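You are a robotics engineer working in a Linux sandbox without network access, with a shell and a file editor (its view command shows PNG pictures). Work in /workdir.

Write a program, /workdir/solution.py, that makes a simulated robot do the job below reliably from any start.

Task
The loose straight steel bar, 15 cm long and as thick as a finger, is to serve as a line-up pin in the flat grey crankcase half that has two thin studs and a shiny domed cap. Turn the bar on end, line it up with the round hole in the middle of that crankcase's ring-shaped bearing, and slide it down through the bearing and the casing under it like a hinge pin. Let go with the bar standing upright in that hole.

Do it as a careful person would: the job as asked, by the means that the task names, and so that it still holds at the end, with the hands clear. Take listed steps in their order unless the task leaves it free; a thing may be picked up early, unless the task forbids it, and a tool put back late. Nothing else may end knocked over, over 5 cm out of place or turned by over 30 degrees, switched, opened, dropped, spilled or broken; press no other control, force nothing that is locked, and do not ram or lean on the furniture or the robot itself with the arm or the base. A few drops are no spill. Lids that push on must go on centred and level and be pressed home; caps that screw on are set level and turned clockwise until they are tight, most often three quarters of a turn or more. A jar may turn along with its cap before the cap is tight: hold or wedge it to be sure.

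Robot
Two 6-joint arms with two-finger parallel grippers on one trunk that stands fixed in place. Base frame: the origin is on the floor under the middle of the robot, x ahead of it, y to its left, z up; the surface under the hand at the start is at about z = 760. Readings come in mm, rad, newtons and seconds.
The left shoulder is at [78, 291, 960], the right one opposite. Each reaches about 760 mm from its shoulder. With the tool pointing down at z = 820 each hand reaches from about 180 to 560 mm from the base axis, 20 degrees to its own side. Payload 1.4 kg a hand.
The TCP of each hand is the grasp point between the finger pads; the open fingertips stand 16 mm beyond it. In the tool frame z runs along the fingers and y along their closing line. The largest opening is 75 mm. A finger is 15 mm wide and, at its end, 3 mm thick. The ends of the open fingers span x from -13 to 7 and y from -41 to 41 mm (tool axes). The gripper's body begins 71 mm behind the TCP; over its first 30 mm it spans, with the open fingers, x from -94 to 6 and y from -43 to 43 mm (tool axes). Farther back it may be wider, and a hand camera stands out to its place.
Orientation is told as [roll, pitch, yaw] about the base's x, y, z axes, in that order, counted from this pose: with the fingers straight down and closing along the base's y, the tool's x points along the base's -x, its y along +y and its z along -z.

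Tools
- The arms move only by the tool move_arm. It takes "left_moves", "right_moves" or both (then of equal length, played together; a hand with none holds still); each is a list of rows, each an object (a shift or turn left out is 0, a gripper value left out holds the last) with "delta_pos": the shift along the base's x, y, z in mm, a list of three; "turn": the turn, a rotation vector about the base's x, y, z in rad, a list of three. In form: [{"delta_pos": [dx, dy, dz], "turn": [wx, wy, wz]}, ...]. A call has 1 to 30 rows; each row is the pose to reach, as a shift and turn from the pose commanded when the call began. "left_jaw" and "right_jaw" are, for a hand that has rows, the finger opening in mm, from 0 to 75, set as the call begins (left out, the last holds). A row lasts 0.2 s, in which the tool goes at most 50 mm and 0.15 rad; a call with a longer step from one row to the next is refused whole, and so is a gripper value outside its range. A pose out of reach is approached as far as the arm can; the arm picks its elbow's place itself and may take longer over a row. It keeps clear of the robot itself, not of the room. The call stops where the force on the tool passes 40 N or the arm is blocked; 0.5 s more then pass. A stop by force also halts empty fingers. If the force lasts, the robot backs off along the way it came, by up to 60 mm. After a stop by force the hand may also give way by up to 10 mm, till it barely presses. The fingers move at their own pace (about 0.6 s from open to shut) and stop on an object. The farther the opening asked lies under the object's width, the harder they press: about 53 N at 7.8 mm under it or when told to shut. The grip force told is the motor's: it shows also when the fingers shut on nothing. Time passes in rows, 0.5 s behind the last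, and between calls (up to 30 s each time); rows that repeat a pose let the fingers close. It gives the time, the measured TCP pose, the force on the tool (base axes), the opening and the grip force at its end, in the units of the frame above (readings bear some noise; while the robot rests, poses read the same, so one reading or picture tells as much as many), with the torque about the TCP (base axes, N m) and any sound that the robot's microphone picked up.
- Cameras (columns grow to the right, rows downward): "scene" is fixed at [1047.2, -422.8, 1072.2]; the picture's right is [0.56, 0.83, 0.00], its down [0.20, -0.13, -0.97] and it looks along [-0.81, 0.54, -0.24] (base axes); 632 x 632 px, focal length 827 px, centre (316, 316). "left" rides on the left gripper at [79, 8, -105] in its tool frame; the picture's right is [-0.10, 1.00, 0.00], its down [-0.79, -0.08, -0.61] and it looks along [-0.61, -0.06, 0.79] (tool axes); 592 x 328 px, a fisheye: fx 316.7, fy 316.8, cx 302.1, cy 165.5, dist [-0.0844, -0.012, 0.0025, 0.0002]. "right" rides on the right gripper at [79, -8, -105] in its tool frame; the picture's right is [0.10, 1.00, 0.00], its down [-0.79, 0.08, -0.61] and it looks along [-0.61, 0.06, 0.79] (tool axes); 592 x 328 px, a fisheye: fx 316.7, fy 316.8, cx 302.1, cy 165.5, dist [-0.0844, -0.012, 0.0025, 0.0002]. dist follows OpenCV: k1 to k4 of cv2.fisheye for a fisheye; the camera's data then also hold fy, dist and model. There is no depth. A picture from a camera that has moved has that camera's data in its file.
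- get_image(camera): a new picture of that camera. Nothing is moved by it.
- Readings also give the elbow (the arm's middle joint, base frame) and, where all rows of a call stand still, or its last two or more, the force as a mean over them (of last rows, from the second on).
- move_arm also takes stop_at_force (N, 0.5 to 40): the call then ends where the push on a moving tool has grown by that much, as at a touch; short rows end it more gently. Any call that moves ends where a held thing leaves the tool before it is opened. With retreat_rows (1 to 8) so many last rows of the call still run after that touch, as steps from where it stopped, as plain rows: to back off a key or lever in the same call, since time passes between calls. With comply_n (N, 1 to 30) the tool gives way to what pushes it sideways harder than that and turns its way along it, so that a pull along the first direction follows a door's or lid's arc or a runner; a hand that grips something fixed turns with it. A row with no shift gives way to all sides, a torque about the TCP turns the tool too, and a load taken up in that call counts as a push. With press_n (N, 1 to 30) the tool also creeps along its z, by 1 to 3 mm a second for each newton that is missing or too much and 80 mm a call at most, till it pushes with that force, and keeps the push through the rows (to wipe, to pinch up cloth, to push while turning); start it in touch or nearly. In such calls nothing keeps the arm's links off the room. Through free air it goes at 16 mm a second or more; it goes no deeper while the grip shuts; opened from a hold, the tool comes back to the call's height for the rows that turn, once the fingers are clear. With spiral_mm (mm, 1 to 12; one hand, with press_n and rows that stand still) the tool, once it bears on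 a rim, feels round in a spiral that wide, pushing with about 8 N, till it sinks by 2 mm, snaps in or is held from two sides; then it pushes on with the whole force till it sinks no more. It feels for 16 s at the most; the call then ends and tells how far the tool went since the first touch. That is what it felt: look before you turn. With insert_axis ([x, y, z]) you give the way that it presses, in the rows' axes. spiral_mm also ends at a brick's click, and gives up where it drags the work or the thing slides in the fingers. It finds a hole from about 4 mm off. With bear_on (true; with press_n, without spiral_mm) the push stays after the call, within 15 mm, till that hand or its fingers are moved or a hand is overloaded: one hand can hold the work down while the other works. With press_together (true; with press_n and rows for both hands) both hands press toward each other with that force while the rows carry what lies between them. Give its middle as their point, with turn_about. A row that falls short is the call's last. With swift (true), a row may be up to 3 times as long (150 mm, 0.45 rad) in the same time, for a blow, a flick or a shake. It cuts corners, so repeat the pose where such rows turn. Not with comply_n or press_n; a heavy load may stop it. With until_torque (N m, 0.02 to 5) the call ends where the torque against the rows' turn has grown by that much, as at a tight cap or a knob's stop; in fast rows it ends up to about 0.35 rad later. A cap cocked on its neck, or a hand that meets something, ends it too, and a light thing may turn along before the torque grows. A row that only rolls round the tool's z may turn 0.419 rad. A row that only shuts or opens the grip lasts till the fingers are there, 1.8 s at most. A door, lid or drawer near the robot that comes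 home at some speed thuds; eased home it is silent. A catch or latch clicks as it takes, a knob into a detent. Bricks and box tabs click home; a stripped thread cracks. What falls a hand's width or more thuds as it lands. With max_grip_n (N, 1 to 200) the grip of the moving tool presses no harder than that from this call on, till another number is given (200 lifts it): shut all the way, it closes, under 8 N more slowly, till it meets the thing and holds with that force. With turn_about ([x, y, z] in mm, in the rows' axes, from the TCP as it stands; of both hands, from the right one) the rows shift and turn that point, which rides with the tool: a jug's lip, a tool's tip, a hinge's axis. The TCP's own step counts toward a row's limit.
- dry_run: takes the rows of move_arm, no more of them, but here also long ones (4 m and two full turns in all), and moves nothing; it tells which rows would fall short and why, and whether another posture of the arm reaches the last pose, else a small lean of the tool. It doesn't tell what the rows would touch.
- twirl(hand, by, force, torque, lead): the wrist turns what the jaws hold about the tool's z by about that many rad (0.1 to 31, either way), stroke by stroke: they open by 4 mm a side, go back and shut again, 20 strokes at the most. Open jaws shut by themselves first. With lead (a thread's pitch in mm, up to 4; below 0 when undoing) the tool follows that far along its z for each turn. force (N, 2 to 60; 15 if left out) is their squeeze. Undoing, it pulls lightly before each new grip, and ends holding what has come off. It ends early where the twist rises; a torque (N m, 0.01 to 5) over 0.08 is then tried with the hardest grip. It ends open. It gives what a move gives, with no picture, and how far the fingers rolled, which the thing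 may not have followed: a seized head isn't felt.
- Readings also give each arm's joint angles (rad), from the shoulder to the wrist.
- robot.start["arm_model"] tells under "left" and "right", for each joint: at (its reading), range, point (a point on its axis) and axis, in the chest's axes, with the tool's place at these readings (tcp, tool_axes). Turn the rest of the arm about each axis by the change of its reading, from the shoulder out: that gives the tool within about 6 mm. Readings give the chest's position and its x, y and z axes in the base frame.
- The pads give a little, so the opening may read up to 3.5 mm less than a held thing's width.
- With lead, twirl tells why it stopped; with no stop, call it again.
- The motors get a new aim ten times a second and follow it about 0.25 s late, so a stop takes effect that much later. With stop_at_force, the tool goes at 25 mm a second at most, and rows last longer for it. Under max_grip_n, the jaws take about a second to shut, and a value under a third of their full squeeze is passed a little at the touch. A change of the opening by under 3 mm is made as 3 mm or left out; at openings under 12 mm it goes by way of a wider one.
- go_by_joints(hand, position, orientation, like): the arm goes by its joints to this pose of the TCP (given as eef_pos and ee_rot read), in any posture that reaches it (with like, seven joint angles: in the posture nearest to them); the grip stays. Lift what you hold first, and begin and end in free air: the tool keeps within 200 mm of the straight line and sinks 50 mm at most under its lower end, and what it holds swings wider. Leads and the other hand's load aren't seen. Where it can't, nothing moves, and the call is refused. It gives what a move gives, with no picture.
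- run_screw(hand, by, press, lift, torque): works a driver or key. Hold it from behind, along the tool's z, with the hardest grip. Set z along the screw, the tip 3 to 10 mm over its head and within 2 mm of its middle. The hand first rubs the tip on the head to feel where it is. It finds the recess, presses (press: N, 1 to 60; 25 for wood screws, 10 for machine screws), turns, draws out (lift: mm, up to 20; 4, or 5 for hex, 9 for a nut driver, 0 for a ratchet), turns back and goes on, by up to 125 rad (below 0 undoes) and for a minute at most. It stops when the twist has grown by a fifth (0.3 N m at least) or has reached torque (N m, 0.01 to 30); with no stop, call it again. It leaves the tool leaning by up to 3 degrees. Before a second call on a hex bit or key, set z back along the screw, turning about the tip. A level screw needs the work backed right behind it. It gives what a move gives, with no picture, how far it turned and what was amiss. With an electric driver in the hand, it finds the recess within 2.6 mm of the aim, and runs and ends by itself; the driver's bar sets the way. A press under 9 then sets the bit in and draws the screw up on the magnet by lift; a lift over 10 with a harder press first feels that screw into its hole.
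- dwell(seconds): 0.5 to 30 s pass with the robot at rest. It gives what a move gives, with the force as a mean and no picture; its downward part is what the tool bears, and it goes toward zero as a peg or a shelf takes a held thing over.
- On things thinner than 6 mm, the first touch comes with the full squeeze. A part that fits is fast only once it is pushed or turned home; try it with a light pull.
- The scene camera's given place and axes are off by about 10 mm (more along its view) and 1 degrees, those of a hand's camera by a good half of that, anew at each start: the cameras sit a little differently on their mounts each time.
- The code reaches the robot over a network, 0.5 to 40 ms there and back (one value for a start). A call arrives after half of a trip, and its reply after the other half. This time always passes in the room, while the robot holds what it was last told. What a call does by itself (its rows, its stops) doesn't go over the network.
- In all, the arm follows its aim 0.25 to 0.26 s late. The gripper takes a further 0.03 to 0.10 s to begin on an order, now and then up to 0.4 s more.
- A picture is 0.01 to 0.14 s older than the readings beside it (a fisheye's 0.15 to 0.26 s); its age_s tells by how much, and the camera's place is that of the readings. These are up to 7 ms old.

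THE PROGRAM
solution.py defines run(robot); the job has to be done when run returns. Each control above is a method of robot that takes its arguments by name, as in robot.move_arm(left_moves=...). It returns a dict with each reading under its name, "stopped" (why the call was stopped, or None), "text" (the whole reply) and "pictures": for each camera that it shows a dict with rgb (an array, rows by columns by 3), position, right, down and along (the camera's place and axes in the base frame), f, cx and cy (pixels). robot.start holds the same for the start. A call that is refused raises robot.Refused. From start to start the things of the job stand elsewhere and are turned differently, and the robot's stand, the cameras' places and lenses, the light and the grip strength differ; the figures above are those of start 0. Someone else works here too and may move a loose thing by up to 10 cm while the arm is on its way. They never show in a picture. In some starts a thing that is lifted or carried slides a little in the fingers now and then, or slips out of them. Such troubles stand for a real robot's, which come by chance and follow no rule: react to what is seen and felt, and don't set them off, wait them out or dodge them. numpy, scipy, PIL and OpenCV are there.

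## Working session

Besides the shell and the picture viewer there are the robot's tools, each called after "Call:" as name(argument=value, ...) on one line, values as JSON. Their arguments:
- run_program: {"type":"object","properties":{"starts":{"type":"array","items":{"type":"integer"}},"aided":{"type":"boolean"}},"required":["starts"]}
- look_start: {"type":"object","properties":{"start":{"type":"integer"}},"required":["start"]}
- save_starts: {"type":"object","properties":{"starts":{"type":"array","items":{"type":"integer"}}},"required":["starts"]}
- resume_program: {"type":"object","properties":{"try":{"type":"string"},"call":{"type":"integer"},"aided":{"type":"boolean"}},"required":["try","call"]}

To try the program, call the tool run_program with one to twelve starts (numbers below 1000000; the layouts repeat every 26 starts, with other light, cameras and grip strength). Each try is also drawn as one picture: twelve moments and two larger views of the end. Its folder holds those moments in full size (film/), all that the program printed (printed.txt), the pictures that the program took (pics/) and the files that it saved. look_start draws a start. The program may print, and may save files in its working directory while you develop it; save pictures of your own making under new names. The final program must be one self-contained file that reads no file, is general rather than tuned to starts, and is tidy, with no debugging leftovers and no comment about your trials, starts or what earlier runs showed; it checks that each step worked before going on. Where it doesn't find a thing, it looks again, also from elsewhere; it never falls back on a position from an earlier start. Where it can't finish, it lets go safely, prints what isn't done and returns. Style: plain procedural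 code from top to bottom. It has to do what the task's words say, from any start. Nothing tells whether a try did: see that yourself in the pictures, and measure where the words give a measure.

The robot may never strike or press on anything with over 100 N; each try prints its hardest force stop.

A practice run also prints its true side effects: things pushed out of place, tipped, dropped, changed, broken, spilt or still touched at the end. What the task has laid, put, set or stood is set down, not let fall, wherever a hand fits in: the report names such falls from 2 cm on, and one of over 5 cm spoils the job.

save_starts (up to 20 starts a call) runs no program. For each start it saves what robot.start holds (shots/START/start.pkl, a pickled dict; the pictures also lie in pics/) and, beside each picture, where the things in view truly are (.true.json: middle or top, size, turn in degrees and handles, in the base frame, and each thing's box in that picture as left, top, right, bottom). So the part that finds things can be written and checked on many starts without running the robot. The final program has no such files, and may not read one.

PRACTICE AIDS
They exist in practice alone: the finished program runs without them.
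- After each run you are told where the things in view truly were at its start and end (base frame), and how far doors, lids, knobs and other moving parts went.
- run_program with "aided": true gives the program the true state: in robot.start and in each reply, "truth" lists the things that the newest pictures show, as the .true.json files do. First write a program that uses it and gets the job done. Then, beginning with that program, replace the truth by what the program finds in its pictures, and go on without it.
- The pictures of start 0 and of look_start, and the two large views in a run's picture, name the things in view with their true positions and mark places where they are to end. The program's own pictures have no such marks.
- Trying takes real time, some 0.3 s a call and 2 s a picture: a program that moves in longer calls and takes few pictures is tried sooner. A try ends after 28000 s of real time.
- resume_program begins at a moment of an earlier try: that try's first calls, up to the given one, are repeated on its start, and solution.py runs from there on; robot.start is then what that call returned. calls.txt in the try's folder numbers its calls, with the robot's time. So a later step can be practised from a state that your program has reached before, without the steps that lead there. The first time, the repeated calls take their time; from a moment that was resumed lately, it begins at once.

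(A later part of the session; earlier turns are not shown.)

View /workdir/runs/012_start28/film.png

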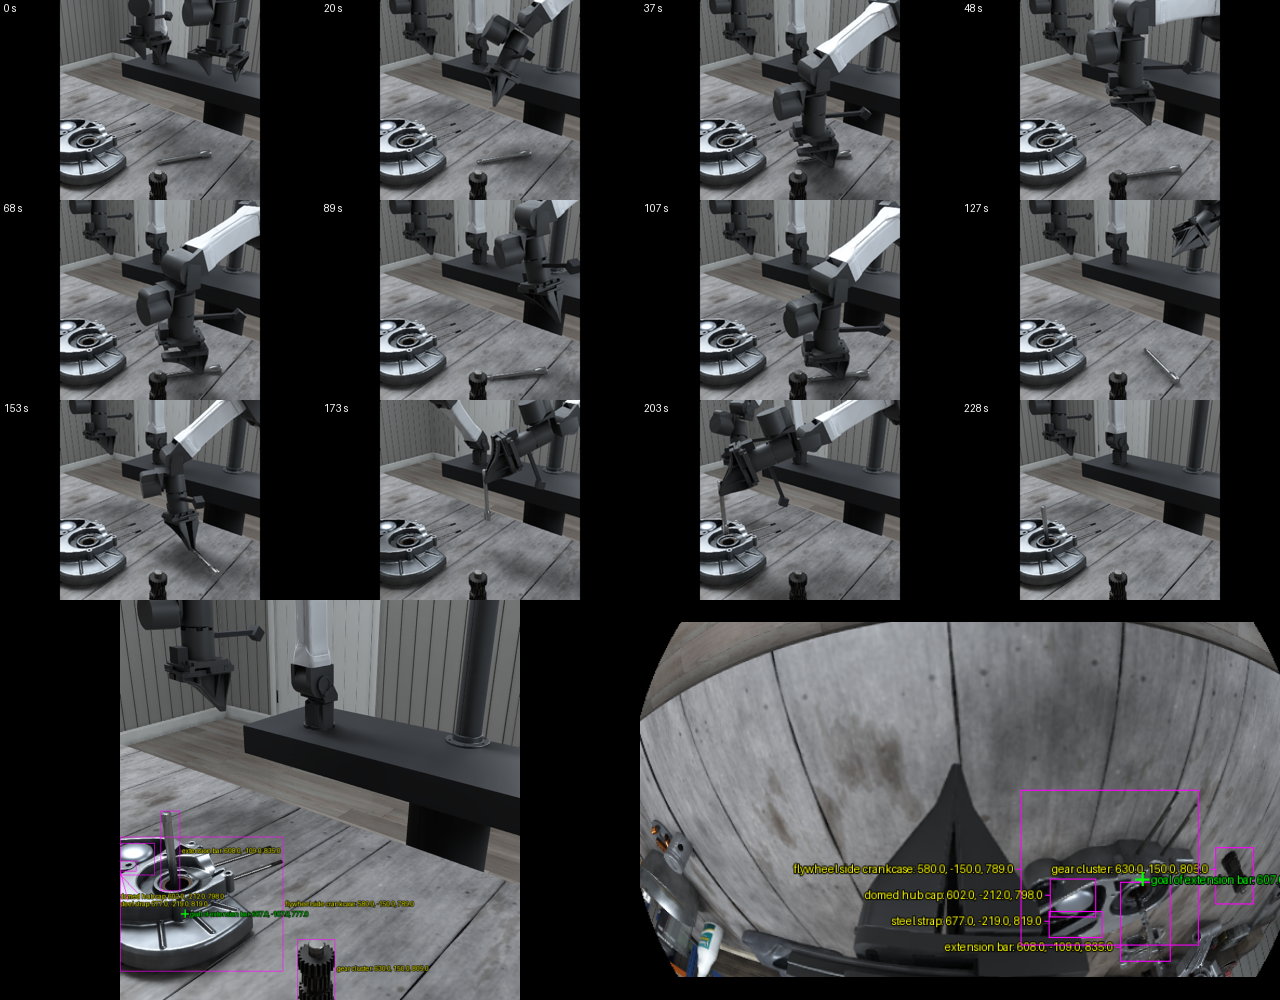

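Call:
run_program(starts=[7,8,9,12,14,15,16,19,20,21,24,25], aided=true)

```text
start 7: the program ran to its end; ended at 144 s after 72 calls; force stops 0; side effects: none; picture: runs/013_start7/film.png
truly, at the start (base frame, mm): extension bar middle [396.0, 58.0, 769.0], turned 126.0 degrees; stator seat on the outer side of the flywheel side top [657.0, -57.0, 777.0], turned -90.0 degrees; gear cluster middle [680.0, 200.0, 805.0], turned -90.0 degrees; flywheel side crankcase middle [630.0, -100.0, 789.0], turned -90.0 degrees
truly, at the end (base frame, mm): extension bar middle [659.0, -60.0, 835.0], turned -72.0 degrees; stator seat on the outer side of the flywheel side top [657.0, -57.0, 777.0], turned -90.0 degrees; spark plug middle [400.0, 700.0, 810.0], turned -70.0 degrees; cylinder head middle [400.0, 700.0, 782.0], turned -70.0 degrees; domed hub cap middle [652.0, -162.0, 798.0], turned -90.0 degrees; gear cluster middle [680.0, 200.0, 805.0], turned -90.0 degrees
truly, parts that move: roller lever turns from 0 (shut) to 18 (open) degrees: 0.1 at the start, 0.1 to 0.1 on the way, 0.1 at the end; selector wheel turns from -36 (shut) to 36 (open) degrees: 0 at the start, 0 to 0 on the way, 0 at the end; lever roller turns from 0 (shut) to 360 (open) degrees: 0.1 at the start, 0.1 to 0.1 on the way, 0.1 at the end
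The bar isn't in the hand; looking for it again.
Over the bore: 10.5 mm off its middle, leaning 3.9 degrees.
Over the bore: 6.5 mm off its middle, leaning 2.2 degrees.
Let go: the bar's head is 2.6 mm from the middle of the bore's bottom; it leans 1.1 degrees.
Done: the bar stands upright in the bore.
cpu 10 t 144.1 pics 16

start 8: the program ran to its end; ended at 105 s after 58 calls; force stops 0; side effects: none; picture: runs/013_start8/film.png
truly, at the start (base frame, mm): extension bar middle [389.0, 29.0, 769.0], turned -152.0 degrees; stator seat on the outer side of the flywheel side top [657.0, -57.0, 777.0], turned -90.0 degrees; domed hub cap middle [652.0, -162.0, 798.0], turned -90.0 degrees; flywheel side crankcase middle [630.0, -100.0, 789.0], turned -90.0 degrees; gear cluster middle [680.0, 200.0, 805.0], turned -90.0 degrees; steel strap middle [727.0, -169.0, 819.0], turned -45.0 degrees
truly, at the end (base frame, mm): extension bar middle [656.0, -54.0, 835.0], turned 157.0 degrees; spark plug middle [400.0, 700.0, 810.0], turned -70.0 degrees; cylinder head middle [400.0, 700.0, 782.0], turned -70.0 degrees; domed hub cap middle [652.0, -162.0, 798.0], turned -90.0 degrees; gear cluster middle [680.0, 200.0, 805.0], turned -90.0 degrees
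truly, parts that move: selector wheel turns from -36 (shut) to 36 (open) degrees: 0 at the start, 0 to 0 on the way, 0 at the end; roller lever turns from 0 (shut) to 18 (open) degrees: 0.1 at the start, 0.1 to 0.1 on the way, 0.1 at the end
Over the bore: 9.9 mm off its middle, leaning 1.8 degrees.
Over the bore: 2.1 mm off its middle, leaning 0.1 degrees.
Let go: the bar's head is 4.4 mm from the middle of the bore's bottom; it leans 2.4 degrees.
Done: the bar stands upright in the bore.
cpu 8 t 104.8 pics 12

start 9: the program ran to its end; ended at 149 s after 91 calls; force stops 0; side effects: none; picture: runs/013_start9/film.png
truly, at the start (base frame, mm): extension bar middle [315.0, 61.0, 769.0], turned -142.0 degrees; stator seat on the outer side of the flywheel side top [607.0, -107.0, 777.0], turned -90.0 degrees; domed hub cap middle [602.0, -212.0, 798.0], turned -90.0 degrees; gear cluster middle [630.0, 150.0, 805.0], turned -90.0 degrees; flywheel side crankcase middle [580.0, -150.0, 789.0], turned -90.0 degrees; steel strap middle [677.0, -219.0, 819.0], turned -45.0 degrees
truly, at the end (base frame, mm): extension bar middle [610.0, -106.0, 835.0], turned 134.0 degrees; stator seat on the outer side of the flywheel side top [607.0, -107.0, 777.0], turned -90.0 degrees; domed hub cap middle [602.0, -212.0, 798.0], turned -90.0 degrees; gear cluster middle [630.0, 150.0, 805.0], turned -90.0 degrees; steel strap middle [677.0, -219.0, 819.0], turned -45.0 degrees; flywheel side crankcase middle [580.0, -150.0, 789.0], turned -90.0 degrees
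truly, parts that move: selector wheel turns from -36 (shut) to 36 (open) degrees: 0 at the start, 0 to 0 on the way, 0 at the end; roller lever turns from 0 (shut) to 18 (open) degrees: 0.1 at the start, 0.1 to 0.1 on the way, 0.1 at the end
Laying the bar so that it can be taken by its thin end.
Over the bore: 18.5 mm off its middle, leaning 4.1 degrees.
Over the bore: 1.4 mm off its middle, leaning 0.2 degrees.
Let go: the bar's head is 5.9 mm from the middle of the bore's bottom; it leans 1.8 degrees.
Done: the bar stands upright in the bore.
cpu 12 t 149.0 pics 16

start 12: the program ran to its end; ended at 106 s after 63 calls; force stops 0; side effects: none; picture: runs/013_start12/film.png
truly, at the start (base frame, mm): extension bar middle [349.0, 73.0, 769.0], turned 65.0 degrees; stator seat on the outer side of the flywheel side top [657.0, -57.0, 777.0], turned -90.0 degrees; gear cluster middle [680.0, 200.0, 805.0], turned -90.0 degrees; domed hub cap middle [652.0, -162.0, 798.0], turned -90.0 degrees; flywheel side crankcase middle [630.0, -100.0, 789.0], turned -90.0 degrees
truly, at the end (base frame, mm): extension bar middle [657.0, -55.0, 835.0], turned 153.0 degrees; stator seat on the outer side of the flywheel side top [657.0, -57.0, 777.0], turned -90.0 degrees; spark plug middle [400.0, 700.0, 810.0], turned -70.0 degrees; cylinder head middle [400.0, 700.0, 782.0], turned -70.0 degrees; domed hub cap middle [652.0, -162.0, 798.0], turned -90.0 degrees; gear cluster middle [680.0, 200.0, 805.0], turned -90.0 degrees
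truly, parts that move: selector wheel turns from -36 (shut) to 36 (open) degrees: 0 at the start, 0 to 0 on the way, 0 at the end; lever roller turns from 0 (shut) to 360 (open) degrees: 0.1 at the start, 0.1 to 0.1 on the way, 0.1 at the end; roller lever turns from 0 (shut) to 18 (open) degrees: 0.1 at the start, 0.1 to 0.1 on the way, 0.1 at the end
Over the bore: 28.2 mm off its middle, leaning 5.2 degrees.
Over the bore: 2.4 mm off its middle, leaning 0.3 degrees.
Let go: the bar's head is 3.6 mm from the middle of the bore's bottom; it leans 1.3 degrees.
Done: the bar stands upright in the bore.
cpu 8 t 106.3 pics 12

start 14: the program ran to its end; ended at 102 s after 57 calls; force stops 0; side effects: none; picture: runs/013_start14/film.png
truly, at the start (base frame, mm): extension bar middle [327.0, 249.0, 769.0], turned 40.0 degrees; stator seat on the outer side of the flywheel side top [607.0, -7.0, 777.0], turned -90.0 degrees; gear cluster middle [630.0, 250.0, 805.0], turned -90.0 degrees; domed hub cap middle [602.0, -112.0, 798.0], turned -90.0 degrees; flywheel side crankcase middle [580.0, -50.0, 789.0], turned -90.0 degrees; steel strap middle [677.0, -119.0, 819.0], turned -45.0 degrees
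truly, at the end (base frame, mm): extension bar middle [609.0, -6.0, 835.0], turned 154.0 degrees; stator seat on the outer side of the flywheel side top [607.0, -7.0, 777.0], turned -90.0 degrees; gear cluster middle [630.0, 250.0, 805.0], turned -90.0 degrees; domed hub cap middle [602.0, -112.0, 798.0], turned -90.0 degrees; spark plug middle [350.0, 750.0, 810.0], turned -70.0 degrees; cylinder head middle [350.0, 750.0, 782.0], turned -70.0 degrees
truly, parts that move: selector wheel turns from -36 (shut) to 36 (open) degrees: 0 at the start, 0 to 0 on the way, 0 at the end; lever roller turns from 0 (shut) to 360 (open) degrees: 0.1 at the start, 0.1 to 0.1 on the way, 0.1 at the end; roller lever turns from 0 (shut) to 18 (open) degrees: 0.1 at the start, 0.1 to 0.1 on the way, 0.1 at the end
Over the bore: 18.5 mm off its middle, leaning 6.8 degrees.
Over the bore: 3.2 mm off its middle, leaning 0.2 degrees.
Let go: the bar's head is 2.8 mm from the middle of the bore's bottom; it leans 0.7 degrees.
Done: the bar stands upright in the bore.
cpu 8 t 102.1 pics 13

start 15: the program ran to its end; ended at 208 s after 128 calls; force stops 0; side effects: none; picture: runs/013_start15/film.png
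truly, at the start (base frame, mm): extension bar middle [417.0, 72.0, 769.0], turned -166.0 degrees; stator seat on the outer side of the flywheel side top [707.0, -107.0, 777.0], turned -90.0 degrees; domed hub cap middle [702.0, -212.0, 798.0], turned -90.0 degrees
truly, at the end (base frame, mm): extension bar middle [707.0, -106.0, 835.0], turned -160.0 degrees; stator seat on the outer side of the flywheel side top [707.0, -107.0, 777.0], turned -90.0 degrees
truly, parts that move: selector wheel turns from -36 (shut) to 36 (open) degrees: 0 at the start, 0 to 0 on the way, 0 at the end; roller lever turns from 0 (shut) to 18 (open) degrees: 0.1 at the start, 0.1 to 0.1 on the way, 0.1 at the end
Laying the bar so that it can be taken by its thin end.
Over the bore: 3.9 mm off its middle, leaning 4.2 degrees.
Over the bore: 7.3 mm off its middle, leaning 7.8 degrees.
Over the bore: 3.3 mm off its middle, leaning 0.8 degrees.
The bar didn't reach the bottom of the bore; lifting it again.
Over the bore: 7.0 mm off its middle, leaning 4.4 degrees.
Over the bore: 4.3 mm off its middle, leaning 3.4 degrees.
Let go: the bar's head is 2.4 mm from the middle of the bore's bottom; it leans 1.9 degrees.
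Done: the bar stands upright in the bore.
cpu 14 t 207.7 pics 24

start 16: the program ran to its end; ended at 191 s after 105 calls; force stops 0; side effects: none; picture: runs/013_start16/film.png
truly, at the start (base frame, mm): extension bar middle [351.0, 155.0, 769.0], turned 148.0 degrees; stator seat on the outer side of the flywheel side top [657.0, -57.0, 777.0], turned -90.0 degrees; domed hub cap middle [652.0, -162.0, 798.0], turned -90.0 degrees; flywheel side crankcase middle [630.0, -100.0, 789.0], turned -90.0 degrees; gear cluster middle [680.0, 200.0, 805.0], turned -90.0 degrees; steel strap middle [727.0, -169.0, 819.0], turned -45.0 degrees
truly, at the end (base frame, mm): extension bar middle [655.0, -56.0, 835.0], turned 144.0 degrees; stator seat on the outer side of the flywheel side top [657.0, -57.0, 777.0], turned -90.0 degrees; domed hub cap middle [652.0, -162.0, 798.0], turned -90.0 degrees; gear cluster middle [680.0, 200.0, 805.0], turned -90.0 degrees
truly, parts that move: selector wheel turns from -36 (shut) to 36 (open) degrees: 0 at the start, 0 to 0 on the way, 0 at the end; roller lever turns from 0 (shut) to 18 (open) degrees: 0.1 at the start, 0.1 to 0.1 on the way, 0.1 at the end
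Laying the bar so that it can be taken by its thin end.
Over the bore: 12.4 mm off its middle, leaning 2.3 degrees.
Over the bore: 3.2 mm off its middle, leaning 1.7 degrees.
Let go: the bar's head is 8.5 mm from the middle of the bore's bottom; it leans 2.0 degrees.
Done: the bar stands upright in the bore.
cpu 11 t 191.0 pics 17

start 19: the program ran to its end; ended at 110 s after 59 calls; force stops 0; side effects: none; picture: runs/013_start19/film.png
truly, at the start (base frame, mm): extension bar middle [305.0, 31.0, 769.0], turned 13.0 degrees; stator seat on the outer side of the flywheel side top [607.0, -107.0, 777.0], turned -90.0 degrees; domed hub cap middle [602.0, -212.0, 798.0], turned -90.0 degrees; gear cluster middle [630.0, 150.0, 805.0], turned -90.0 degrees; flywheel side crankcase middle [580.0, -150.0, 789.0], turned -90.0 degrees; steel strap middle [677.0, -219.0, 819.0], turned -45.0 degrees
truly, at the end (base frame, mm): extension bar middle [609.0, -106.0, 835.0], turned 118.0 degrees; domed hub cap middle [602.0, -212.0, 798.0], turned -90.0 degrees; gear cluster middle [630.0, 150.0, 805.0], turned -90.0 degrees; steel strap middle [677.0, -219.0, 819.0], turned -45.0 degrees; flywheel side crankcase middle [580.0, -150.0, 789.0], turned -90.0 degrees
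truly, parts that move: selector wheel turns from -36 (shut) to 36 (open) degrees: 0 at the start, 0 to 0 on the way, 0 at the end; roller lever turns from 0 (shut) to 18 (open) degrees: 0.1 at the start, 0.1 to 0.1 on the way, 0.1 at the end
Over the bore: 12.1 mm off its middle, leaning 2.4 degrees.
Over the bore: 1.3 mm off its middle, leaning 1.5 degrees.
Let go: the bar's head is 4.3 mm from the middle of the bore's bottom; it leans 1.3 degrees.
Done: the bar stands upright in the bore.
cpu 8 t 109.7 pics 12

start 20: the program ran to its end; ended at 113 s after 64 calls; force stops 0; side effects: none; picture: runs/013_start20/film.png
truly, at the start (base frame, mm): extension bar middle [276.0, 89.0, 769.0], turned -98.0 degrees; stator seat on the outer side of the flywheel side top [607.0, -57.0, 777.0], turned -90.0 degrees; gear cluster middle [630.0, 200.0, 805.0], turned -90.0 degrees; domed hub cap middle [602.0, -162.0, 798.0], turned -90.0 degrees; flywheel side crankcase middle [580.0, -100.0, 789.0], turned -90.0 degrees
truly, at the end (base frame, mm): extension bar middle [609.0, -55.0, 835.0], turned 137.0 degrees; domed hub cap middle [602.0, -162.0, 798.0], turned -90.0 degrees; gear cluster middle [630.0, 200.0, 805.0], turned -90.0 degrees; steel strap middle [677.0, -169.0, 819.0], turned -45.0 degrees
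truly, parts that move: selector wheel turns from -36 (shut) to 36 (open) degrees: 0 at the start, 0 to 0 on the way, 0 at the end; roller lever turns from 0 (shut) to 18 (open) degrees: 0.1 at the start, 0.1 to 0.1 on the way, 0.1 at the end
Over the bore: 13.4 mm off its middle, leaning 4.0 degrees.
Over the bore: 1.3 mm off its middle, leaning 2.1 degrees.
Let go: the bar's head is 5.0 mm from the middle of the bore's bottom; it leans 1.3 degrees.
Done: the bar stands upright in the bore.
cpu 8 t 113.3 pics 13

start 21: the program ran to its end; ended at 161 s after 95 calls; force stops 0; side effects: none; picture: runs/013_start21/film.png
truly, at the start (base frame, mm): extension bar middle [516.0, 152.0, 769.0], turned -168.0 degrees; stator seat on the outer side of the flywheel side top [657.0, -57.0, 777.0], turned -90.0 degrees
truly, at the end (base frame, mm): extension bar middle [659.0, -55.0, 835.0], turned 140.0 degrees; stator seat on the outer side of the flywheel side top [657.0, -57.0, 777.0], turned -90.0 degrees; spark plug middle [400.0, 700.0, 810.0], turned -70.0 degrees; cylinder head middle [400.0, 700.0, 782.0], turned -70.0 degrees; domed hub cap middle [652.0, -162.0, 798.0], turned -90.0 degrees; gear cluster middle [680.0, 200.0, 805.0], turned -90.0 degrees
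truly, parts that move: roller lever turns from 0 (shut) to 18 (open) degrees: 0.1 at the start, 0.1 to 0.1 on the way, 0.1 at the end; selector wheel turns from -36 (shut) to 36 (open) degrees: 0 at the start, 0 to 0 on the way, 0 at the end; lever roller turns from 0 (shut) to 360 (open) degrees: 0.1 at the start, 0.1 to 0.1 on the way, 0.1 at the end
Laying the bar so that it can be taken by its thin end.
Over the bore: 16.0 mm off its middle, leaning 5.1 degrees.
Over the bore: 2.8 mm off its middle, leaning 0.9 degrees.
Let go: the bar's head is 2.7 mm from the middle of the bore's bottom; it leans 0.5 degrees.
Done: the bar stands upright in the bore.
cpu 11 t 160.8 pics 15

start 24: the program ran to its end; ended at 170 s after 105 calls; force stops 0; side effects: none; picture: runs/013_start24/film.png
truly, at the start (base frame, mm): extension bar middle [311.0, 110.0, 769.0], turned -170.0 degrees; gear cluster middle [630.0, 250.0, 805.0], turned -90.0 degrees; domed hub cap middle [602.0, -112.0, 798.0], turned -90.0 degrees; flywheel side crankcase middle [580.0, -50.0, 789.0], turned -90.0 degrees; steel strap middle [677.0, -119.0, 819.0], turned -45.0 degrees
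truly, at the end (base frame, mm): extension bar middle [610.0, -5.0, 835.0], turned 147.0 degrees; stator seat on the outer side of the flywheel side top [607.0, -7.0, 777.0], turned -90.0 degrees; gear cluster middle [630.0, 250.0, 805.0], turned -90.0 degrees; domed hub cap middle [602.0, -112.0, 798.0], turned -90.0 degrees
truly, parts that move: selector wheel turns from -36 (shut) to 36 (open) degrees: 0 at the start, 0 to 0 on the way, 0 at the end; roller lever turns from 0 (shut) to 18 (open) degrees: 0.1 at the start, 0.1 to 0.1 on the way, 0.1 at the end
Laying the bar so that it can be taken by its thin end.
! 55 82.0 stopped in row 6 (left hand): the held thing left the tool;  
The bar isn't in the hand; looking for it again.
Over the bore: 6.4 mm off its middle, leaning 1.9 degrees.
Over the bore: 0.6 mm off its middle, leaning 0.3 degrees.
Let go: the bar's head is 4.2 mm from the middle of the bore's bottom; it leans 2.0 degrees.
Done: the bar stands upright in the bore.
cpu 14 t 170.1 pics 18

start 25: the program ran to its end; ended at 153 s after 98 calls; force stops 0; side effects: none; picture: runs/013_start25/film.png
truly, at the start (base frame, mm): extension bar middle [540.0, 147.0, 769.0], turned 14.0 degrees; stator seat on the outer side of the flywheel side top [657.0, -57.0, 777.0], turned -90.0 degrees; domed hub cap middle [652.0, -162.0, 798.0], turned -90.0 degrees; flywheel side crankcase middle [630.0, -100.0, 789.0], turned -90.0 degrees; gear cluster middle [680.0, 200.0, 805.0], turned -90.0 degrees
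truly, at the end (base frame, mm): extension bar middle [664.0, -58.0, 835.0], turned 52.0 degrees; stator seat on the outer side of the flywheel side top [657.0, -57.0, 777.0], turned -90.0 degrees; spark plug middle [400.0, 700.0, 810.0], turned -70.0 degrees; cylinder head middle [400.0, 700.0, 782.0], turned -70.0 degrees; domed hub cap middle [652.0, -162.0, 798.0], turned -90.0 degrees; gear cluster middle [680.0, 200.0, 805.0], turned -90.0 degrees
truly, parts that move: roller lever turns from 0 (shut) to 18 (open) degrees: 0.1 at the start, 0.1 to 0.1 on the way, 0.1 at the end; selector wheel turns from -36 (shut) to 36 (open) degrees: 0 at the start, 0 to 0 on the way, 0 at the end; lever roller turns from 0 (shut) to 360 (open) degrees: 0.1 at the start, 0.1 to 0.1 on the way, 0.1 at the end
Laying the bar so that it can be taken by its thin end.
Over the bore: 19.5 mm off its middle, leaning 2.3 degrees.
Over the bore: 3.5 mm off its middle, leaning 0.4 degrees.
Let go: the bar's head is 7.1 mm from the middle of the bore's bottom; it leans 0.0 degrees.
Done: the bar stands upright in the bore.
cpu 12 t 153.2 pics 17
```

```bash
cd /workdir; cat > dev/lg.sh <<'E'
sed -e 's/np.float64//g; s/np.float32//g; s/array//g; s/namespace//g' /workdir/runs/$1/log.txt | cut -c1-${2:-200}
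E
sh dev/lg.sh 013_start15 | sed -n '/shot 9 /,$p' | grep -v '^fit\|^look' | head -120
```

```text
  # shot 9 right ['track_bar', 'hover', 'stand_bar'] [([410.0, -22.0, 769.0], -79.0, 0, [760.0, 779.0])]
track ((1.91), (0.88), [[-9.0, 27.0], [-12.0, 27.0]])
  | 54 94.2 r 4 d[-8.4, 25.0, 4.7] 1.0 p[415.9, -57.6, 831.7] F[2.4, 0.5, 1.3] w54.8 0.0  
  # shot 10 right ['track_bar', 'hover', 'stand_bar'] [([410.0, -22.0, 769.0], -79.0, 0, [760.0, 779.0])]
track ((1.95), (1.08), [[2.0, 1.0], [1.0, 1.0]])
  | 56 95.5 r 3 d[0.1, 3.1, -23.9] 0.9 p[416.3, -53.3, 813.5] F[-2.9, -1.3, 1.8] w54.8 0.1  
  | 57 96.4 r 2 d[-0.3, -1.2, -5.7] 0.0 p[416.4, -53.3, 808.2] F[-0.4, 0.2, 1.2] w54.8 0.2  
  | 58 97.3 r 2 d[-0.2, -0.7, -14.0] 0.0 p[415.9, -54.2, 794.6] F[0.5, -0.7, 1.7] w54.8 0.1  
  | 59 98.1 r 1 d[0.1, -0.2, -4.0] 0.0 p[416.1, -53.7, 790.3] F[0.6, 0.5, 1.2] w54.8 0.1  
  | 60 98.8 r 1 d[-0.1, -0.5, -4.0] 0.0 p[416.7, -53.9, 786.6] F[0.3, 0.4, 2.7] w54.8 0.0  
  | 61 99.5 r 1 d[-0.4, -0.3, -4.0] 0.0 p[416.8, -54.1, 783.2] F[0.6, -1.1, 2.2] w54.8 0.0  
  | 62 100.2 r 1 d[-0.5, -0.2, -4.0] 0.0 p[415.8, -54.3, 778.5] F[0.9, -0.4, 2.4] w54.8 0.1  
  | 63 101.0 r 1 d[0.1, -0.1, -4.0] 0.0 p[415.7, -54.1, 778.3] F[-0.1, -2.0, 3.7] w54.8 0.5  
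  | 64 101.7 r 1 d[0.0, 0.0, -5.0] 0.0 p[415.5, -53.8, 778.0] F[-1.5, -1.1, 5.2] w54.8 0.4  
  | 65 103.6 r 5 d[0.0, 0.0, 0.0] 0.0 p[408.8, -55.0, 777.1] F[-3.1, -1.4, 6.4] w10.4 50.8  
  | 66 105.3 r 6 d[0.0, 0.0, 50.0] 0.0 p[408.4, -57.9, 804.0] F[0.4, -0.1, -3.5] w10.4 50.6  
watch left [128.48  78.48] [52.   43.83] [67.7 81.3] 1.42 [[-35.0, 136.0, 16.0, 110.0], [-15.0, 97.0, -52.0, 99.0]]
  | 67 106.9 r 4 d[0.0, 0.0, 45.7] 0.0 p[408.8, -59.2, 850.4] F[1.0, 0.2, -2.9] w10.4 51.3  
  | 68 113.4 r 30 d[85.6, -101.6, 113.4] 115.5 p[495.5, -157.7, 961.0] F[0.5, 0.3, -1.0] w10.4 50.9  
  | 69 115.1 r 6 d[7.8, -9.3, 10.4] 10.4 p[503.7, -167.2, 969.7] F[3.4, 0.6, -1.2] w10.4 50.5  
  | 70 121.5 l 29 d[279.6, -303.4, -46.2] 152.6 p[568.8, 50.2, 905.0] F[-4.1, 2.6, 0.3] w0.0 39.5  
  | 71 125.8 l 19 d[165.6, -31.8, 126.5] 62.1 p[733.9, 13.5, 1037.4] F[-8.7, 2.9, -0.8] w0.0 39.1  
  # shot 11 left ['start_watch', 'set_in_bore', 'stand_bar'] [([509.0, -168.0, 936.0], 46.0, 88, [861.0, 1012.0])]
ref 0.64 [18.6  10.29  1.35] [ 0.69  0.71 -0.29]
  | 73 130.5 l 19 d[-165.6, 31.8, -126.5] 62.1 p[571.9, 46.0, 900.9] F[3.3, -2.8, -1.0] w0.0 39.8  
  # shot 12 left ['start_watch', 'set_in_bore', 'stand_bar'] [([509.0, -167.0, 936.0], 45.0, 88, [861.0, 1012.0])]
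ref 0.63 [12.17  7.82 14.2 ] [ 1.53  0.71 -0.58]
  | 75 133.9 r 13 d[201.2, 60.1, 0.0] 0.0 p[703.8, -107.1, 977.0] F[-7.2, -2.8, -1.7] w10.4 51.0  
  # shot 13 left ['measure_bar', 'line_up', 'slide_in'] [([710.0, -107.0, 943.0], 72.0, 89, [867.0, 1018.0])]
  | 77 138.4 l 19 d[165.6, -31.8, 126.5] 62.1 p[733.0, 14.1, 1037.9] F[-10.0, 2.5, -1.0] w0.0 39.6  
  # shot 14 left ['measure_bar', 'line_up', 'slide_in'] [([710.0, -107.0, 943.0], 71.0, 89, [867.0, 1018.0])]
tri 50 [0.39 0.29] [17 17] 17 [ 1.47 -3.91]
tri 8 [0.39 0.25] [-3  3] -1 [ 1.47 -3.91]
>> Over the bore: 3.9 mm off its middle, leaning 4.2 degrees.
  | 79 140.4 r 4 d[-5.6, 4.6, -41.2] 4.2 p[700.0, -105.2, 940.6] F[0.9, -0.2, 0.5] w10.4 51.2  
  | 80 141.4 r 2 d[-1.9, 2.7, -4.7] 0.4 p[697.1, -101.9, 934.8] F[0.3, 1.3, 0.2] w10.4 51.1  
  # shot 15 left ['measure_bar', 'line_up', 'slide_in'] [([704.0, -105.0, 901.0], 100.0, 89, [825.0, 976.0])]
  | 82 145.8 l 19 d[-165.6, 31.8, -126.5] 62.1 p[572.0, 45.9, 902.2] F[2.8, -1.8, -1.4] w0.0 38.6  
  # shot 16 left ['measure_bar', 'line_up', 'slide_in'] [([704.0, -105.0, 901.0], 100.0, 89, [825.0, 976.0])]
tri 50 [0.31 0.3 ] [3 1] 2 [1.42 7.6 ]
tri 8 [0.38 0.32] [-4 -5] -4 [1.42 7.6 ]
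>> Over the bore: 7.3 mm off its middle, leaning 7.8 degrees.
  | 84 147.7 r 3 d[0.3, -7.9, 2.3] 7.7 p[696.1, -107.2, 922.5] F[5.1, 2.8, -1.3] w10.4 50.7  
  | 85 148.6 r 2 d[1.4, -2.6, 14.6] 1.4 p[697.2, -109.9, 927.0] F[3.1, 1.4, -2.8] w10.4 50.7  
  | 86 149.5 r 2 d[1.7, 0.6, 10.5] 0.0 p[698.3, -109.9, 935.8] F[0.1, 0.8, -2.8] w10.4 50.5  
  # shot 17 left ['measure_bar', 'line_up', 'slide_in'] [([705.0, -106.0, 901.0], -135.0, 92, [825.0, 976.0])]
  | 88 154.0 l 19 d[165.6, -31.8, 126.5] 62.1 p[734.1, 13.8, 1038.0] F[-9.7, 2.6, -0.2] w0.0 39.0  
  # shot 18 left ['measure_bar', 'line_up', 'slide_in'] [([705.0, -106.0, 901.0], -134.0, 92, [825.0, 976.0])]
tri 50 [0.35 0.35] [-2 -3] -3 [0.73 0.19]
tri 8 [0.34 0.34] [3 3] 3 [0.73 0.19]
>> Over the bore: 3.3 mm off its middle, leaning 0.8 degrees.
  | 90 155.6 r 2 d[0.3, -3.2, 1.3] 0.8 p[700.3, -111.9, 940.9] F[5.1, 2.4, -2.4] w10.4 50.6  
  | 91 156.6 r 2 d[-1.8, -1.2, -3.8] 0.3 p[698.6, -113.1, 938.4] F[10.8, 4.2, -2.0] w10.4 51.4  
  | 92 157.5 r 2 d[-0.3, -0.2, -14.0] 0.0 p[698.7, -112.8, 936.9] F[3.8, 2.0, -1.2] w10.4 50.5  
  | 93 158.2 r 1 d[0.0, 0.0, -4.0] 0.0 p[698.5, -113.0, 936.2] F[2.2, 0.7, -0.2] w10.4 50.3  
  | 94 158.9 r 1 d[0.0, 0.0, -4.0] 0.0 p[698.4, -112.8, 935.1] F[0.6, 0.8, 0.7] w10.4 50.8  
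rest 66.70645463029962 1.8058746714598248
>> The bar didn't reach the bottom of the bore; lifting it again.
  | 95 160.1 r 3 d[-3.1, -1.4, 28.3] 0.0 p[692.6, -114.7, 937.2] F[-0.4, -0.2, -4.3] w10.4 51.1  
  | 96 161.2 r 3 d[6.5, 1.6, 27.0] 0.0 p[701.5, -112.1, 969.3] F[6.3, 1.4, -2.4] w10.4 50.9  
  # shot 19 left ['measure_bar', 'line_up', 'slide_in'] [([709.0, -108.0, 934.0], -142.0, 93, [858.0, 1010.0])]
  | 98 165.7 l 19 d[-165.6, 31.8, -126.5] 62.1 p[570.7, 46.2, 900.0] F[4.2, -3.5, -1.3] w0.0 39.6  
  # shot 20 left ['measure_bar', 'line_up', 'slide_in'] [([709.0, -108.0, 934.0], -142.0, 93, [858.0, 1010.0])]
tri 50 [0.28 0.4 ] [-3  3] 2 [-1.46 -4.12]
tri 8 [0.27 0.39] [-3  1] 1 [-1.46 -4.12]
>> Over the bore: 7.0 mm off its middle, leaning 4.4 degrees.
  | 100 167.4 r 3 d[-2.9, 3.3, -34.0] 4.4 p[700.4, -113.6, 963.3] F[-0.3, -0.1, 2.1] w10.4 50.8  
  | 101 168.6 r 3 d[-1.6, 4.7, -28.5] 2.3 p[697.0, -107.4, 928.8] F[-3.1, -1.2, 0.1] w10.4 51.6  
  | 102 169.5 r 2 d[2.7, -1.5, 6.1] 0.0 p[698.2, -108.5, 932.2] F[-9.1, -2.3, -1.9] w10.4 50.4  
  | 103 170.4 r 2 d[1.5, -0.3, 2.7] 0.0 p[699.9, -107.9, 935.4] F[-10.3, -3.4, -0.6] w10.4 51.2  
  # shot 21 left ['measure_bar', 'line_up', 'slide_in'] [([707.0, -108.0, 901.0], 119.0, 90, [826.0, 977.0])]
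  | 105 174.9 l 19 d[165.6, -31.8, 126.5] 62.1 p[734.4, 13.3, 1039.0] F[-2.6, -0.3, 1.3] w0.0 39.7  
  # shot 22 left ['measure_bar', 'line_up', 'slide_in'] [([707.0, -108.0, 901.0], 119.0, 90, [826.0, 977.0])]
tri 50 [0.27 0.29] [0 3] 1 [1.26 3.17]
tri 8 [0.29 0.33] [-4 -2] -3 [1.26 3.17]
>> Over the bore: 4.3 mm off its middle, leaning 3.4 degrees.
  | 107 176.5 r 2 d[-2.3, -1.7, 0.7] 3.4 p[698.4, -107.5, 929.4] F[3.5, 1.8, -0.5] w10.4 50.5  
  | 108 177.4 r 2 d[-0.9, -1.9, 6.9] 1.4 p[696.5, -109.8, 924.3] F[5.6, 2.4, -2.0] w10.4 50.7  
  | 109 178.3 r 2 d[3.1, 0.8, 12.5] 0.0 p[699.1, -109.2, 933.9] F[0.8, -0.4, -3.7] w10.4 50.8  
  | 110 179.3 r 2 d[0.1, 0.2, 2.8] 0.0 p[700.0, -108.9, 937.3] F[-0.1, 0.6, -3.0] w10.4 50.8  
  | 111 180.2 r 2 d[-0.6, -0.1, -14.0] 0.0 p[701.3, -108.5, 938.4] F[3.3, 1.3, 0.6] w10.4 50.8  
  | 112 180.9 r 1 d[0.0, 0.0, -4.0] 0.0 p[699.8, -108.9, 934.3] F[-0.9, -0.3, -0.4] w10.4 51.0  
  | 113 181.8 r 2 d[-1.4, -0.3, -14.0] 0.0 p[700.0, -108.9, 932.2] F[1.7, 1.4, 1.1] w10.4 51.0  
  | 114 182.6 r 1 d[0.0, 0.0, -4.0] 0.0 p[699.1, -109.1, 925.4] F[-0.8, 0.0, 0.9] w10.4 50.9  
  | 115 183.5 r 2 d[-1.7, -0.5, -14.0] 0.0 p[698.2, -110.8, 912.2] F[2.7, 0.9, 1.6] w10.4 51.4  
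  | 116 184.4 r 2 d[-1.4, 0.6, -14.0] 0.0 p[696.8, -110.5, 898.3] F[-0.3, 1.0, 1.8] w10.4 51.3  
  | 117 185.3 r 2 d[-0.5, 0.4, -14.0] 0.0 p[696.8, -109.6, 884.5] F[6.1, 1.5, -0.3] w10.4 50.9  
  | 118 186.1 r 1 d[-0.6, -0.3, -7.5] 0.0 p[696.2, -110.8, 876.7] F[1.2, 0.9, 0.5] w10.4 51.4  
  | 119 186.8 r 1 d[-0.1, 0.5, -4.0] 0.0 p[696.3, -110.4, 873.6] F[-2.7, -0.2, 1.5] w10.4 50.9  
  | 120 187.5 r 1 d[-0.2, 0.3, -4.0] 0.0 p[696.2, -109.4, 868.2] F[-0.7, 0.1, 0.3] w10.4 51.5  
  | 121 188.2 r 1 d[-0.1, -0.3, -4.0] 0.0 p[696.7, -109.3, 868.0] F[0.2, -0.4, 1.4] w10.4 51.2  
rest 0.20604792799883853 1.3869122741605326
  | 122 190.0 r 5 d[0.0, 0.0, 0.0] 0.0 p[698.7, -109.3, 872.1] F[-2.0, -0.1, 1.4] w54.8 0.1  
  | 123 191.9 r 7 d[-76.7, -22.9, 35.0] 0.0 p[621.2, -131.3, 895.3] F[3.9, 0.9, -1.7] w54.8 0.1  
  | 124 196.2 r 19 d[-332.0, -217.3, 47.3] 78.1 p[288.3, -349.5, 948.9] F[-2.0, 1.1, -2.2] w54.8 0.1  
  # shot 23 left ['measure_bar', 'set_in_bore', 'stand_bar'] [([707.0, -106.0, 835.0], -160.0, 92, [759.0, 910.0])]
  | 126 200.7 l 19 d[-165.6, 31.8, -126.5] 62.1 p[572.7, 44.6, 902.7] F[3.3, -2.6, -0.6] w0.0 39.4  
  # shot 24 left ['measure_bar', 'set_in_bore', 'stand_bar'] [([707.0, -106.0, 835.0], -160.0, 92, [759.0, 910.0])]
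tri 50 [0.3  0.31] [-3  3] 1 [0.49 1.88]
tri 8 [0.32 0.32] [-1  3] 1 [0.49 1.88]
final [[  0.76  -1.03   1.98] [  2.04   3.88 151.9 ]]
>> Let go: the bar's head is 2.4 mm from the middle of the bore's bottom; it leans 1.9 degrees.
  | 128 207.7 l 29 d[-279.6, 303.4, 46.2] 152.6 p[292.5, 352.2, 949.4] F[3.4, 0.9, 0.9] w0.0 39.4  
>> Done: the bar stands upright in the bore.
```

```bash
cd /workdir; sh dev/lg.sh 013_start16 | grep -v '^fit\|^look' | head -90
```

```text
  | 1 3.2 l 13 d[-8.9, 202.7, -39.5] 11.5 p[288.7, 350.3, 952.2] F[-0.6, -1.3, 0.5] w75.0 0.0  
  | 2 6.0 r 11 d[162.9, 83.8, 115.4] 40.8 p[468.2, -45.2, 1084.3] F[0.9, 0.1, 1.7] w0.0 37.5  
  # shot 1 right ['look_at', 'find_case', 'stand_bar'] [([351.0, 155.0, 769.0], 148.0, 4, [759.0, 779.0])]
case 0.73 (bore=([664.39, -45.74, 760.  ]), yaw=(0.03550719935164108))
watch right [-147.18  -92.18] [46.75 41.88] [ 73.82 115.25] 3.42 [[-2.0, 95.0, 58.0, 90.0], [-5.0, 85.0, 76.0, -105.0]]
watch left [130.23  75.23] [52.   51.04] [82.36 81.7 ] 1.26 [[-34.0, 136.0, 16.0, 109.0], [-12.0, 117.0, -48.0, 96.0]]
  | 4 11.1 r 16 d[-179.6, -305.9, -133.2] 41.2 p[291.5, -348.3, 951.8] F[-0.6, -0.4, -0.1] w0.0 37.3  
  | 5 14.3 l 13 d[133.7, -109.9, 78.6] 62.0 p[421.0, 241.8, 1030.2] F[-2.0, 1.4, -0.5] w0.0 41.2  
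  # shot 2 left ['look_at', 'find_bar', 'stand_bar'] [([351.0, 155.0, 769.0], 148.0, 4, [759.0, 779.0])]
far left [400. 100.] [((2.93), (0.27), ([344.19, 161.85])), ((0.28), (0.01), ([615.23, 256.81]))]
  | 7 19.0 l 13 d[-149.4, -57.0, -117.8] 63.6 p[276.3, 182.4, 913.5] F[-0.1, 0.4, 1.1] w0.0 41.0  
  # shot 3 left ['look_at', 'confirm_bar', 'find_bar'] [([351.0, 155.0, 769.0], 148.0, 4, [759.0, 779.0])]
close [((2.3), (0.09), ([348.38, 146.93]), (144.0)), ((0.06), (0.0), ([385.23, 258.1 ]), (176.0))]
(hand='left', station=66.0, facing=-1, slant=0, tip=0, opening=55.0, merit=0.45000000000000007) [[367.42 213.86 767.5 ] [341.37  66.14 767.5 ]]
  | 9 23.7 l 13 d[81.3, -41.5, -12.4] 62.5 p[354.8, 142.3, 899.0] F[-0.5, 0.2, -0.2] w54.5 0.1  
  | 10 25.3 l 5 d[0.0, 0.0, -65.0] 0.0 p[357.6, 140.1, 838.8] F[0.1, -1.0, 1.8] w54.5 0.1  
  | 11 26.2 l 2 d[-1.9, 1.5, -5.3] 0.0 p[354.4, 142.1, 832.8] F[1.1, -1.9, 2.0] w54.5 0.0  
  # shot 4 left ['track_bar', 'hover', 'stand_bar'] [([417.0, 118.0, 769.0], 150.0, 0, [760.0, 779.0])]
track ((1.81), (1.04), [[40.0, -15.0], [37.0, -20.0]])
  | 13 27.8 l 4 d[40.3, -18.7, 5.3] 2.0 p[394.1, 125.9, 834.7] F[-4.8, 1.5, 0.7] w54.5 0.0  
  # shot 5 left ['track_bar', 'hover', 'stand_bar'] [([417.0, 118.0, 769.0], 150.0, 0, [760.0, 779.0])]
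track ((1.74), (1.11), [[26.0, -14.0], [25.0, -15.0]])
  | 15 29.4 l 4 d[25.5, -14.1, 0.0] 0.5 p[419.5, 111.4, 835.6] F[-4.9, 1.3, -0.1] w54.5 0.0  
  # shot 6 left ['track_bar', 'hover', 'stand_bar'] [([417.0, 118.0, 769.0], 150.0, 0, [760.0, 779.0])]
track ((1.96), (1.26), [[5.0, -3.0], [6.0, -2.0]])
  | 17 30.7 l 3 d[5.1, -3.2, -27.1] 0.5 p[421.6, 109.8, 809.5] F[-5.8, 2.7, 0.5] w54.5 0.2  
  | 18 31.7 l 2 d[3.0, -1.6, -1.0] 0.0 p[426.8, 106.5, 808.2] F[-4.3, 2.4, 0.4] w54.5 0.1  
  | 19 32.6 l 2 d[-2.2, 1.7, 0.3] 0.0 p[427.3, 106.6, 808.2] F[1.6, -0.4, 0.9] w54.5 0.0  
  | 20 33.6 l 2 d[-1.6, 0.9, -14.0] 0.0 p[426.3, 107.0, 797.8] F[0.9, -1.9, 1.9] w54.5 0.1  
  | 21 34.3 l 1 d[-1.0, 0.7, -6.3] 0.0 p[424.9, 107.5, 789.8] F[1.2, -0.2, 1.1] w54.5 0.2  
  | 22 35.0 l 1 d[-0.2, 0.4, -4.0] 0.0 p[424.3, 107.7, 786.6] F[-0.3, -0.6, 1.9] w54.5 0.1  
  | 23 35.8 l 1 d[0.2, 0.3, -4.0] 0.0 p[424.1, 108.5, 781.6] F[0.3, -0.1, 2.2] w54.5 0.1  
  | 24 36.5 l 1 d[0.3, -0.2, -4.0] 0.0 p[424.8, 108.1, 778.1] F[-1.8, 0.8, 1.9] w54.5 0.1  
  | 25 37.3 l 1 d[-0.1, 0.0, -4.0] 0.0 p[425.0, 107.7, 777.2] F[-3.3, 1.6, 3.5] w54.5 0.0  
  | 26 38.0 l 1 d[0.0, 0.0, -5.0] 0.0 p[425.0, 107.7, 777.1] F[0.6, -0.1, 5.3] w54.5 0.0  
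  | 27 40.0 l 5 d[0.0, 0.0, 0.0] 0.0 p[425.1, 107.0, 776.6] F[-5.1, 2.1, 4.5] w10.3 54.2  
  | 28 41.8 l 6 d[0.0, 0.0, 50.0] 0.0 p[418.9, 110.2, 804.3] F[-0.1, -0.8, -3.2] w10.3 54.1  
>> Laying the bar so that it can be taken by its thin end.
  | 29 43.5 l 6 d[-67.0, 39.5, 2.1] 8.8 p[354.3, 147.8, 812.5] F[3.6, -2.2, -2.0] w10.3 54.3  
  | 30 49.9 l 29 d[0.0, 0.0, 0.0] 104.8 p[354.7, 149.3, 811.7] F[2.7, -0.7, -2.2] w10.3 53.6  
  | 31 50.8 l 2 d[0.0, 0.0, -14.0] 0.0 p[357.0, 149.2, 804.7] F[1.1, -1.3, 0.5] w10.3 54.2  
  | 32 51.8 l 2 d[-1.4, 0.1, -13.2] 0.0 p[355.0, 150.1, 791.0] F[1.4, -1.4, 0.2] w10.3 53.9  
  | 33 52.5 l 1 d[-0.2, -0.5, -4.0] 0.0 p[355.0, 149.4, 787.1] F[-0.2, 0.0, 0.5] w10.3 53.9  
  | 34 53.2 l 1 d[-0.2, -0.1, -4.0] 0.0 p[355.3, 149.7, 783.3] F[0.6, -0.6, 2.0] w10.3 53.9  
  | 35 54.0 l 1 d[-0.4, -0.2, -4.0] 0.0 p[354.4, 149.2, 779.0] F[-1.4, 1.6, 1.0] w10.3 54.5  
  | 36 54.7 l 1 d[0.2, 0.1, -4.0] 0.0 p[355.8, 149.0, 776.3] F[0.7, -1.5, 1.7] w10.3 54.1  
  | 37 55.5 l 1 d[-0.7, 0.2, -4.0] 0.0 p[355.7, 148.3, 776.2] F[-1.0, 0.4, 6.1] w10.3 54.2  
  | 38 57.2 l 5 d[0.0, 0.0, 0.0] 0.0 p[344.0, 150.4, 777.0] F[-1.0, 1.2, 9.1] w40.0 0.0  
  | 39 58.6 l 4 d[0.0, 0.0, 60.0] 0.0 p[349.1, 149.9, 825.1] F[-0.1, 0.9, -1.7] w40.2 0.1  
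  | 40 60.2 l 5 d[0.0, 0.0, 70.7] 0.0 p[350.7, 150.2, 894.0] F[-0.3, 0.4, -2.7] w40.2 0.1  
  | 41 63.7 l 15 d[-99.1, -87.3, 135.9] 76.5 p[255.6, 63.2, 1031.5] F[-0.5, 0.8, -2.4] w0.0 38.7  
  # shot 7 left ['look_at', 'find_bar', 'stand_bar'] [([357.0, 142.0, 769.0], -97.0, 11, [758.0, 780.0])]
far left [349.1 149.9] [((2.24), (0.09), ([362.91, 133.09])), ((0.72), (0.02), ([174.12, 222.42]))]
  | 43 67.5 l 8 d[78.8, 40.7, -113.5] 8.7 p[332.8, 101.9, 924.8] F[-3.1, -1.0, 1.2] w0.0 38.2  
  # shot 8 left ['look_at', 'confirm_bar', 'find_bar'] [([357.0, 142.0, 769.0], -97.0, 11, [758.0, 780.0])]
close [((2.75), (0.21), ([357.37, 139.14]), (-100.0)), ((0.78), (0.01), ([371.51,  59.61]), (-4.0))]
(hand='left', station=120.0, facing=1, slant=(0.3490658503988659), tip=0, opening=55.0, merit=(0.25)) None
  | 45 73.8 l 24 d[15.9, -10.7, -24.6] 124.8 p[350.1, 89.0, 901.4] F[0.9, 0.5, 0.8] w55.2 0.0  
  | 46 75.3 l 5 d[0.0, 0.0, -65.0] 0.0 p[349.4, 89.3, 837.5] F[0.6, 0.1, 2.3] w55.2 0.1  
  | 47 76.3 l 2 d[-0.5, 1.8, -4.7] 0.0 p[348.4, 90.9, 833.1] F[-0.2, -0.7, 1.6] w55.2 0.1  
  # shot 9 left ['track_bar', 'hover', 'stand_bar'] [([357.0, 142.0, 769.0], -97.0, 11, [758.0, 780.0])]
track ((2.35), (1.88), [[3.0, -3.0], [2.0, -3.0]])
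  | 49 77.7 l 3 d[2.8, -2.7, -25.3] 1.2 p[350.8, 89.7, 805.8] F[-1.5, 1.9, 2.4] w55.2 0.2  
  | 50 78.6 l 2 d[0.4, -1.5, 2.0] 0.0 p[350.7, 88.9, 806.4] F[-2.4, 3.7, 0.7] w55.2 0.1  
  | 51 79.6 l 2 d[0.3, -0.4, -14.0] 0.0 p[352.5, 87.0, 794.8] F[0.9, 0.6, 1.2] w55.2 0.2  
  | 52 80.3 l 1 d[-0.8, 0.7, -4.0] 0.0 p[352.1, 87.2, 791.2] F[0.7, 0.0, 1.6] w55.2 0.1  
  | 53 81.1 l 1 d[-0.5, 0.6, -4.0] 0.0 p[351.4, 88.2, 787.2] F[-0.2, -0.1, 1.7] w55.2 0.1  
  | 54 81.8 l 1 d[-0.1, -0.0, -4.0] 0.0 p[350.8, 88.2, 782.8] F[-0.6, 0.5, 1.4] w55.2 0.1  
  | 55 82.6 l 1 d[0.2, -0.0, -4.0] 0.0 p[350.3, 88.4, 780.0] F[-2.1, 0.7, 3.2] w55.2 0.1  
  | 56 83.3 l 1 d[0.5, -0.1, -4.0] 0.0 p[350.5, 88.6, 779.8] F[-1.5, 1.9, 4.8] w55.2 0.1  
  | 57 84.1 l 1 d[0.0, 0.0, -5.0] 0.0 p[350.9, 88.4, 779.5] F[-2.2, 2.9, 7.1] w55.2 0.5  
  | 58 86.0 l 5 d[0.0, 0.0, 0.0] 0.0 p[348.2, 89.6, 779.1] F[-3.5, 2.1, 5.7] w10.3 54.2  
  | 59 87.8 l 6 d[0.0, 0.0, 50.0] 0.0 p[348.4, 90.5, 806.6] F[0.8, -0.5, -3.1] w10.3 54.0  
watch right [-147.18  -92.18] [46.75 41.88] [ 73.82 115.25] 3.42 [[-2.0, 95.0, 58.0, 90.0], [-5.0, 85.0, 76.0, -105.0]]
  | 60 89.5 l 4 d[0.0, 0.0, 44.1] 0.0 p[348.9, 90.9, 851.6] F[0.1, 0.0, -2.9] w10.3 53.7  
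  | 61 96.1 l 30 d[121.9, -25.8, 123.8] 110.5 p[468.9, 64.0, 972.0] F[2.2, -1.7, -0.9] w10.3 53.4  
  | 62 102.6 r 30 d[267.8, 194.2, 62.6] 90.6 p[555.3, -157.6, 1013.0] F[-4.5, -0.4, 1.6] w0.0 37.4  
  | 63 103.4 r 1 d[0.0, 0.0, 0.0] 0.0 p[555.3, -157.6, 1013.0] F[-3.8, -0.4, 1.0] w0.0 37.2  
  | 64 109.9 r 30 d[47.8, -34.0, -24.5] 159.5 p[605.5, -188.5, 994.0] F[-1.2, -0.2, 1.9] w0.0 37.3  
  | 65 113.1 r 13 d[13.4, -9.5, -6.9] 44.9 p[616.8, -197.5, 984.9] F[-3.4, 0.9, 1.8] w0.0 36.9  
  # shot 10 right ['start_watch', 'set_in_bore', 'stand_bar'] [([472.0, 60.0, 919.0], 5.0, 88, [843.0, 994.0])]
ref 0.81 [-1.22 12.63  2.73] [ 0.76 -0.42  1.76]
  | 67 119.9 r 30 d[-47.8, 34.0, 24.5] 159.8 p[570.6, -166.0, 1010.9] F[-4.0, 0.3, 0.8] w0.0 37.3  
  | 68 123.1 r 13 d[-13.4, 9.5, 6.9] 44.6 p[558.8, -157.4, 1011.8] F[1.0, -0.9, 0.0] w0.0 37.1  
  # shot 11 right ['start_watch', 'set_in_bore', 'stand_bar'] [([472.0, 60.0, 919.0], 6.0, 88, [843.0, 994.0])]
ref 0.71 [ 1.24  2.03 -2.46] [ 1.88 -0.72  0.66]
  | 70 126.3 l 12 d[182.3, -104.3, 0.0] 0.0 p[651.1, -39.0, 978.1] F[-8.5, 5.1, -2.2] w10.3 53.9  
  # shot 12 right ['measure_bar', 'line_up', 'slide_in'] [([655.0, -44.0, 922.0], 29.0, 89, [847.0, 998.0])]
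  | 72 133.0 r 30 d[47.8, -34.0, -24.5] 159.5 p[604.8, -187.7, 994.2] F[-4.3, 0.4, 0.8] w0.0 36.7  
  | 73 136.2 r 13 d[13.4, -9.5, -6.9] 44.9 p[617.4, -197.6, 980.7] F[-2.1, 0.5, -0.1] w0.0 37.7  
```

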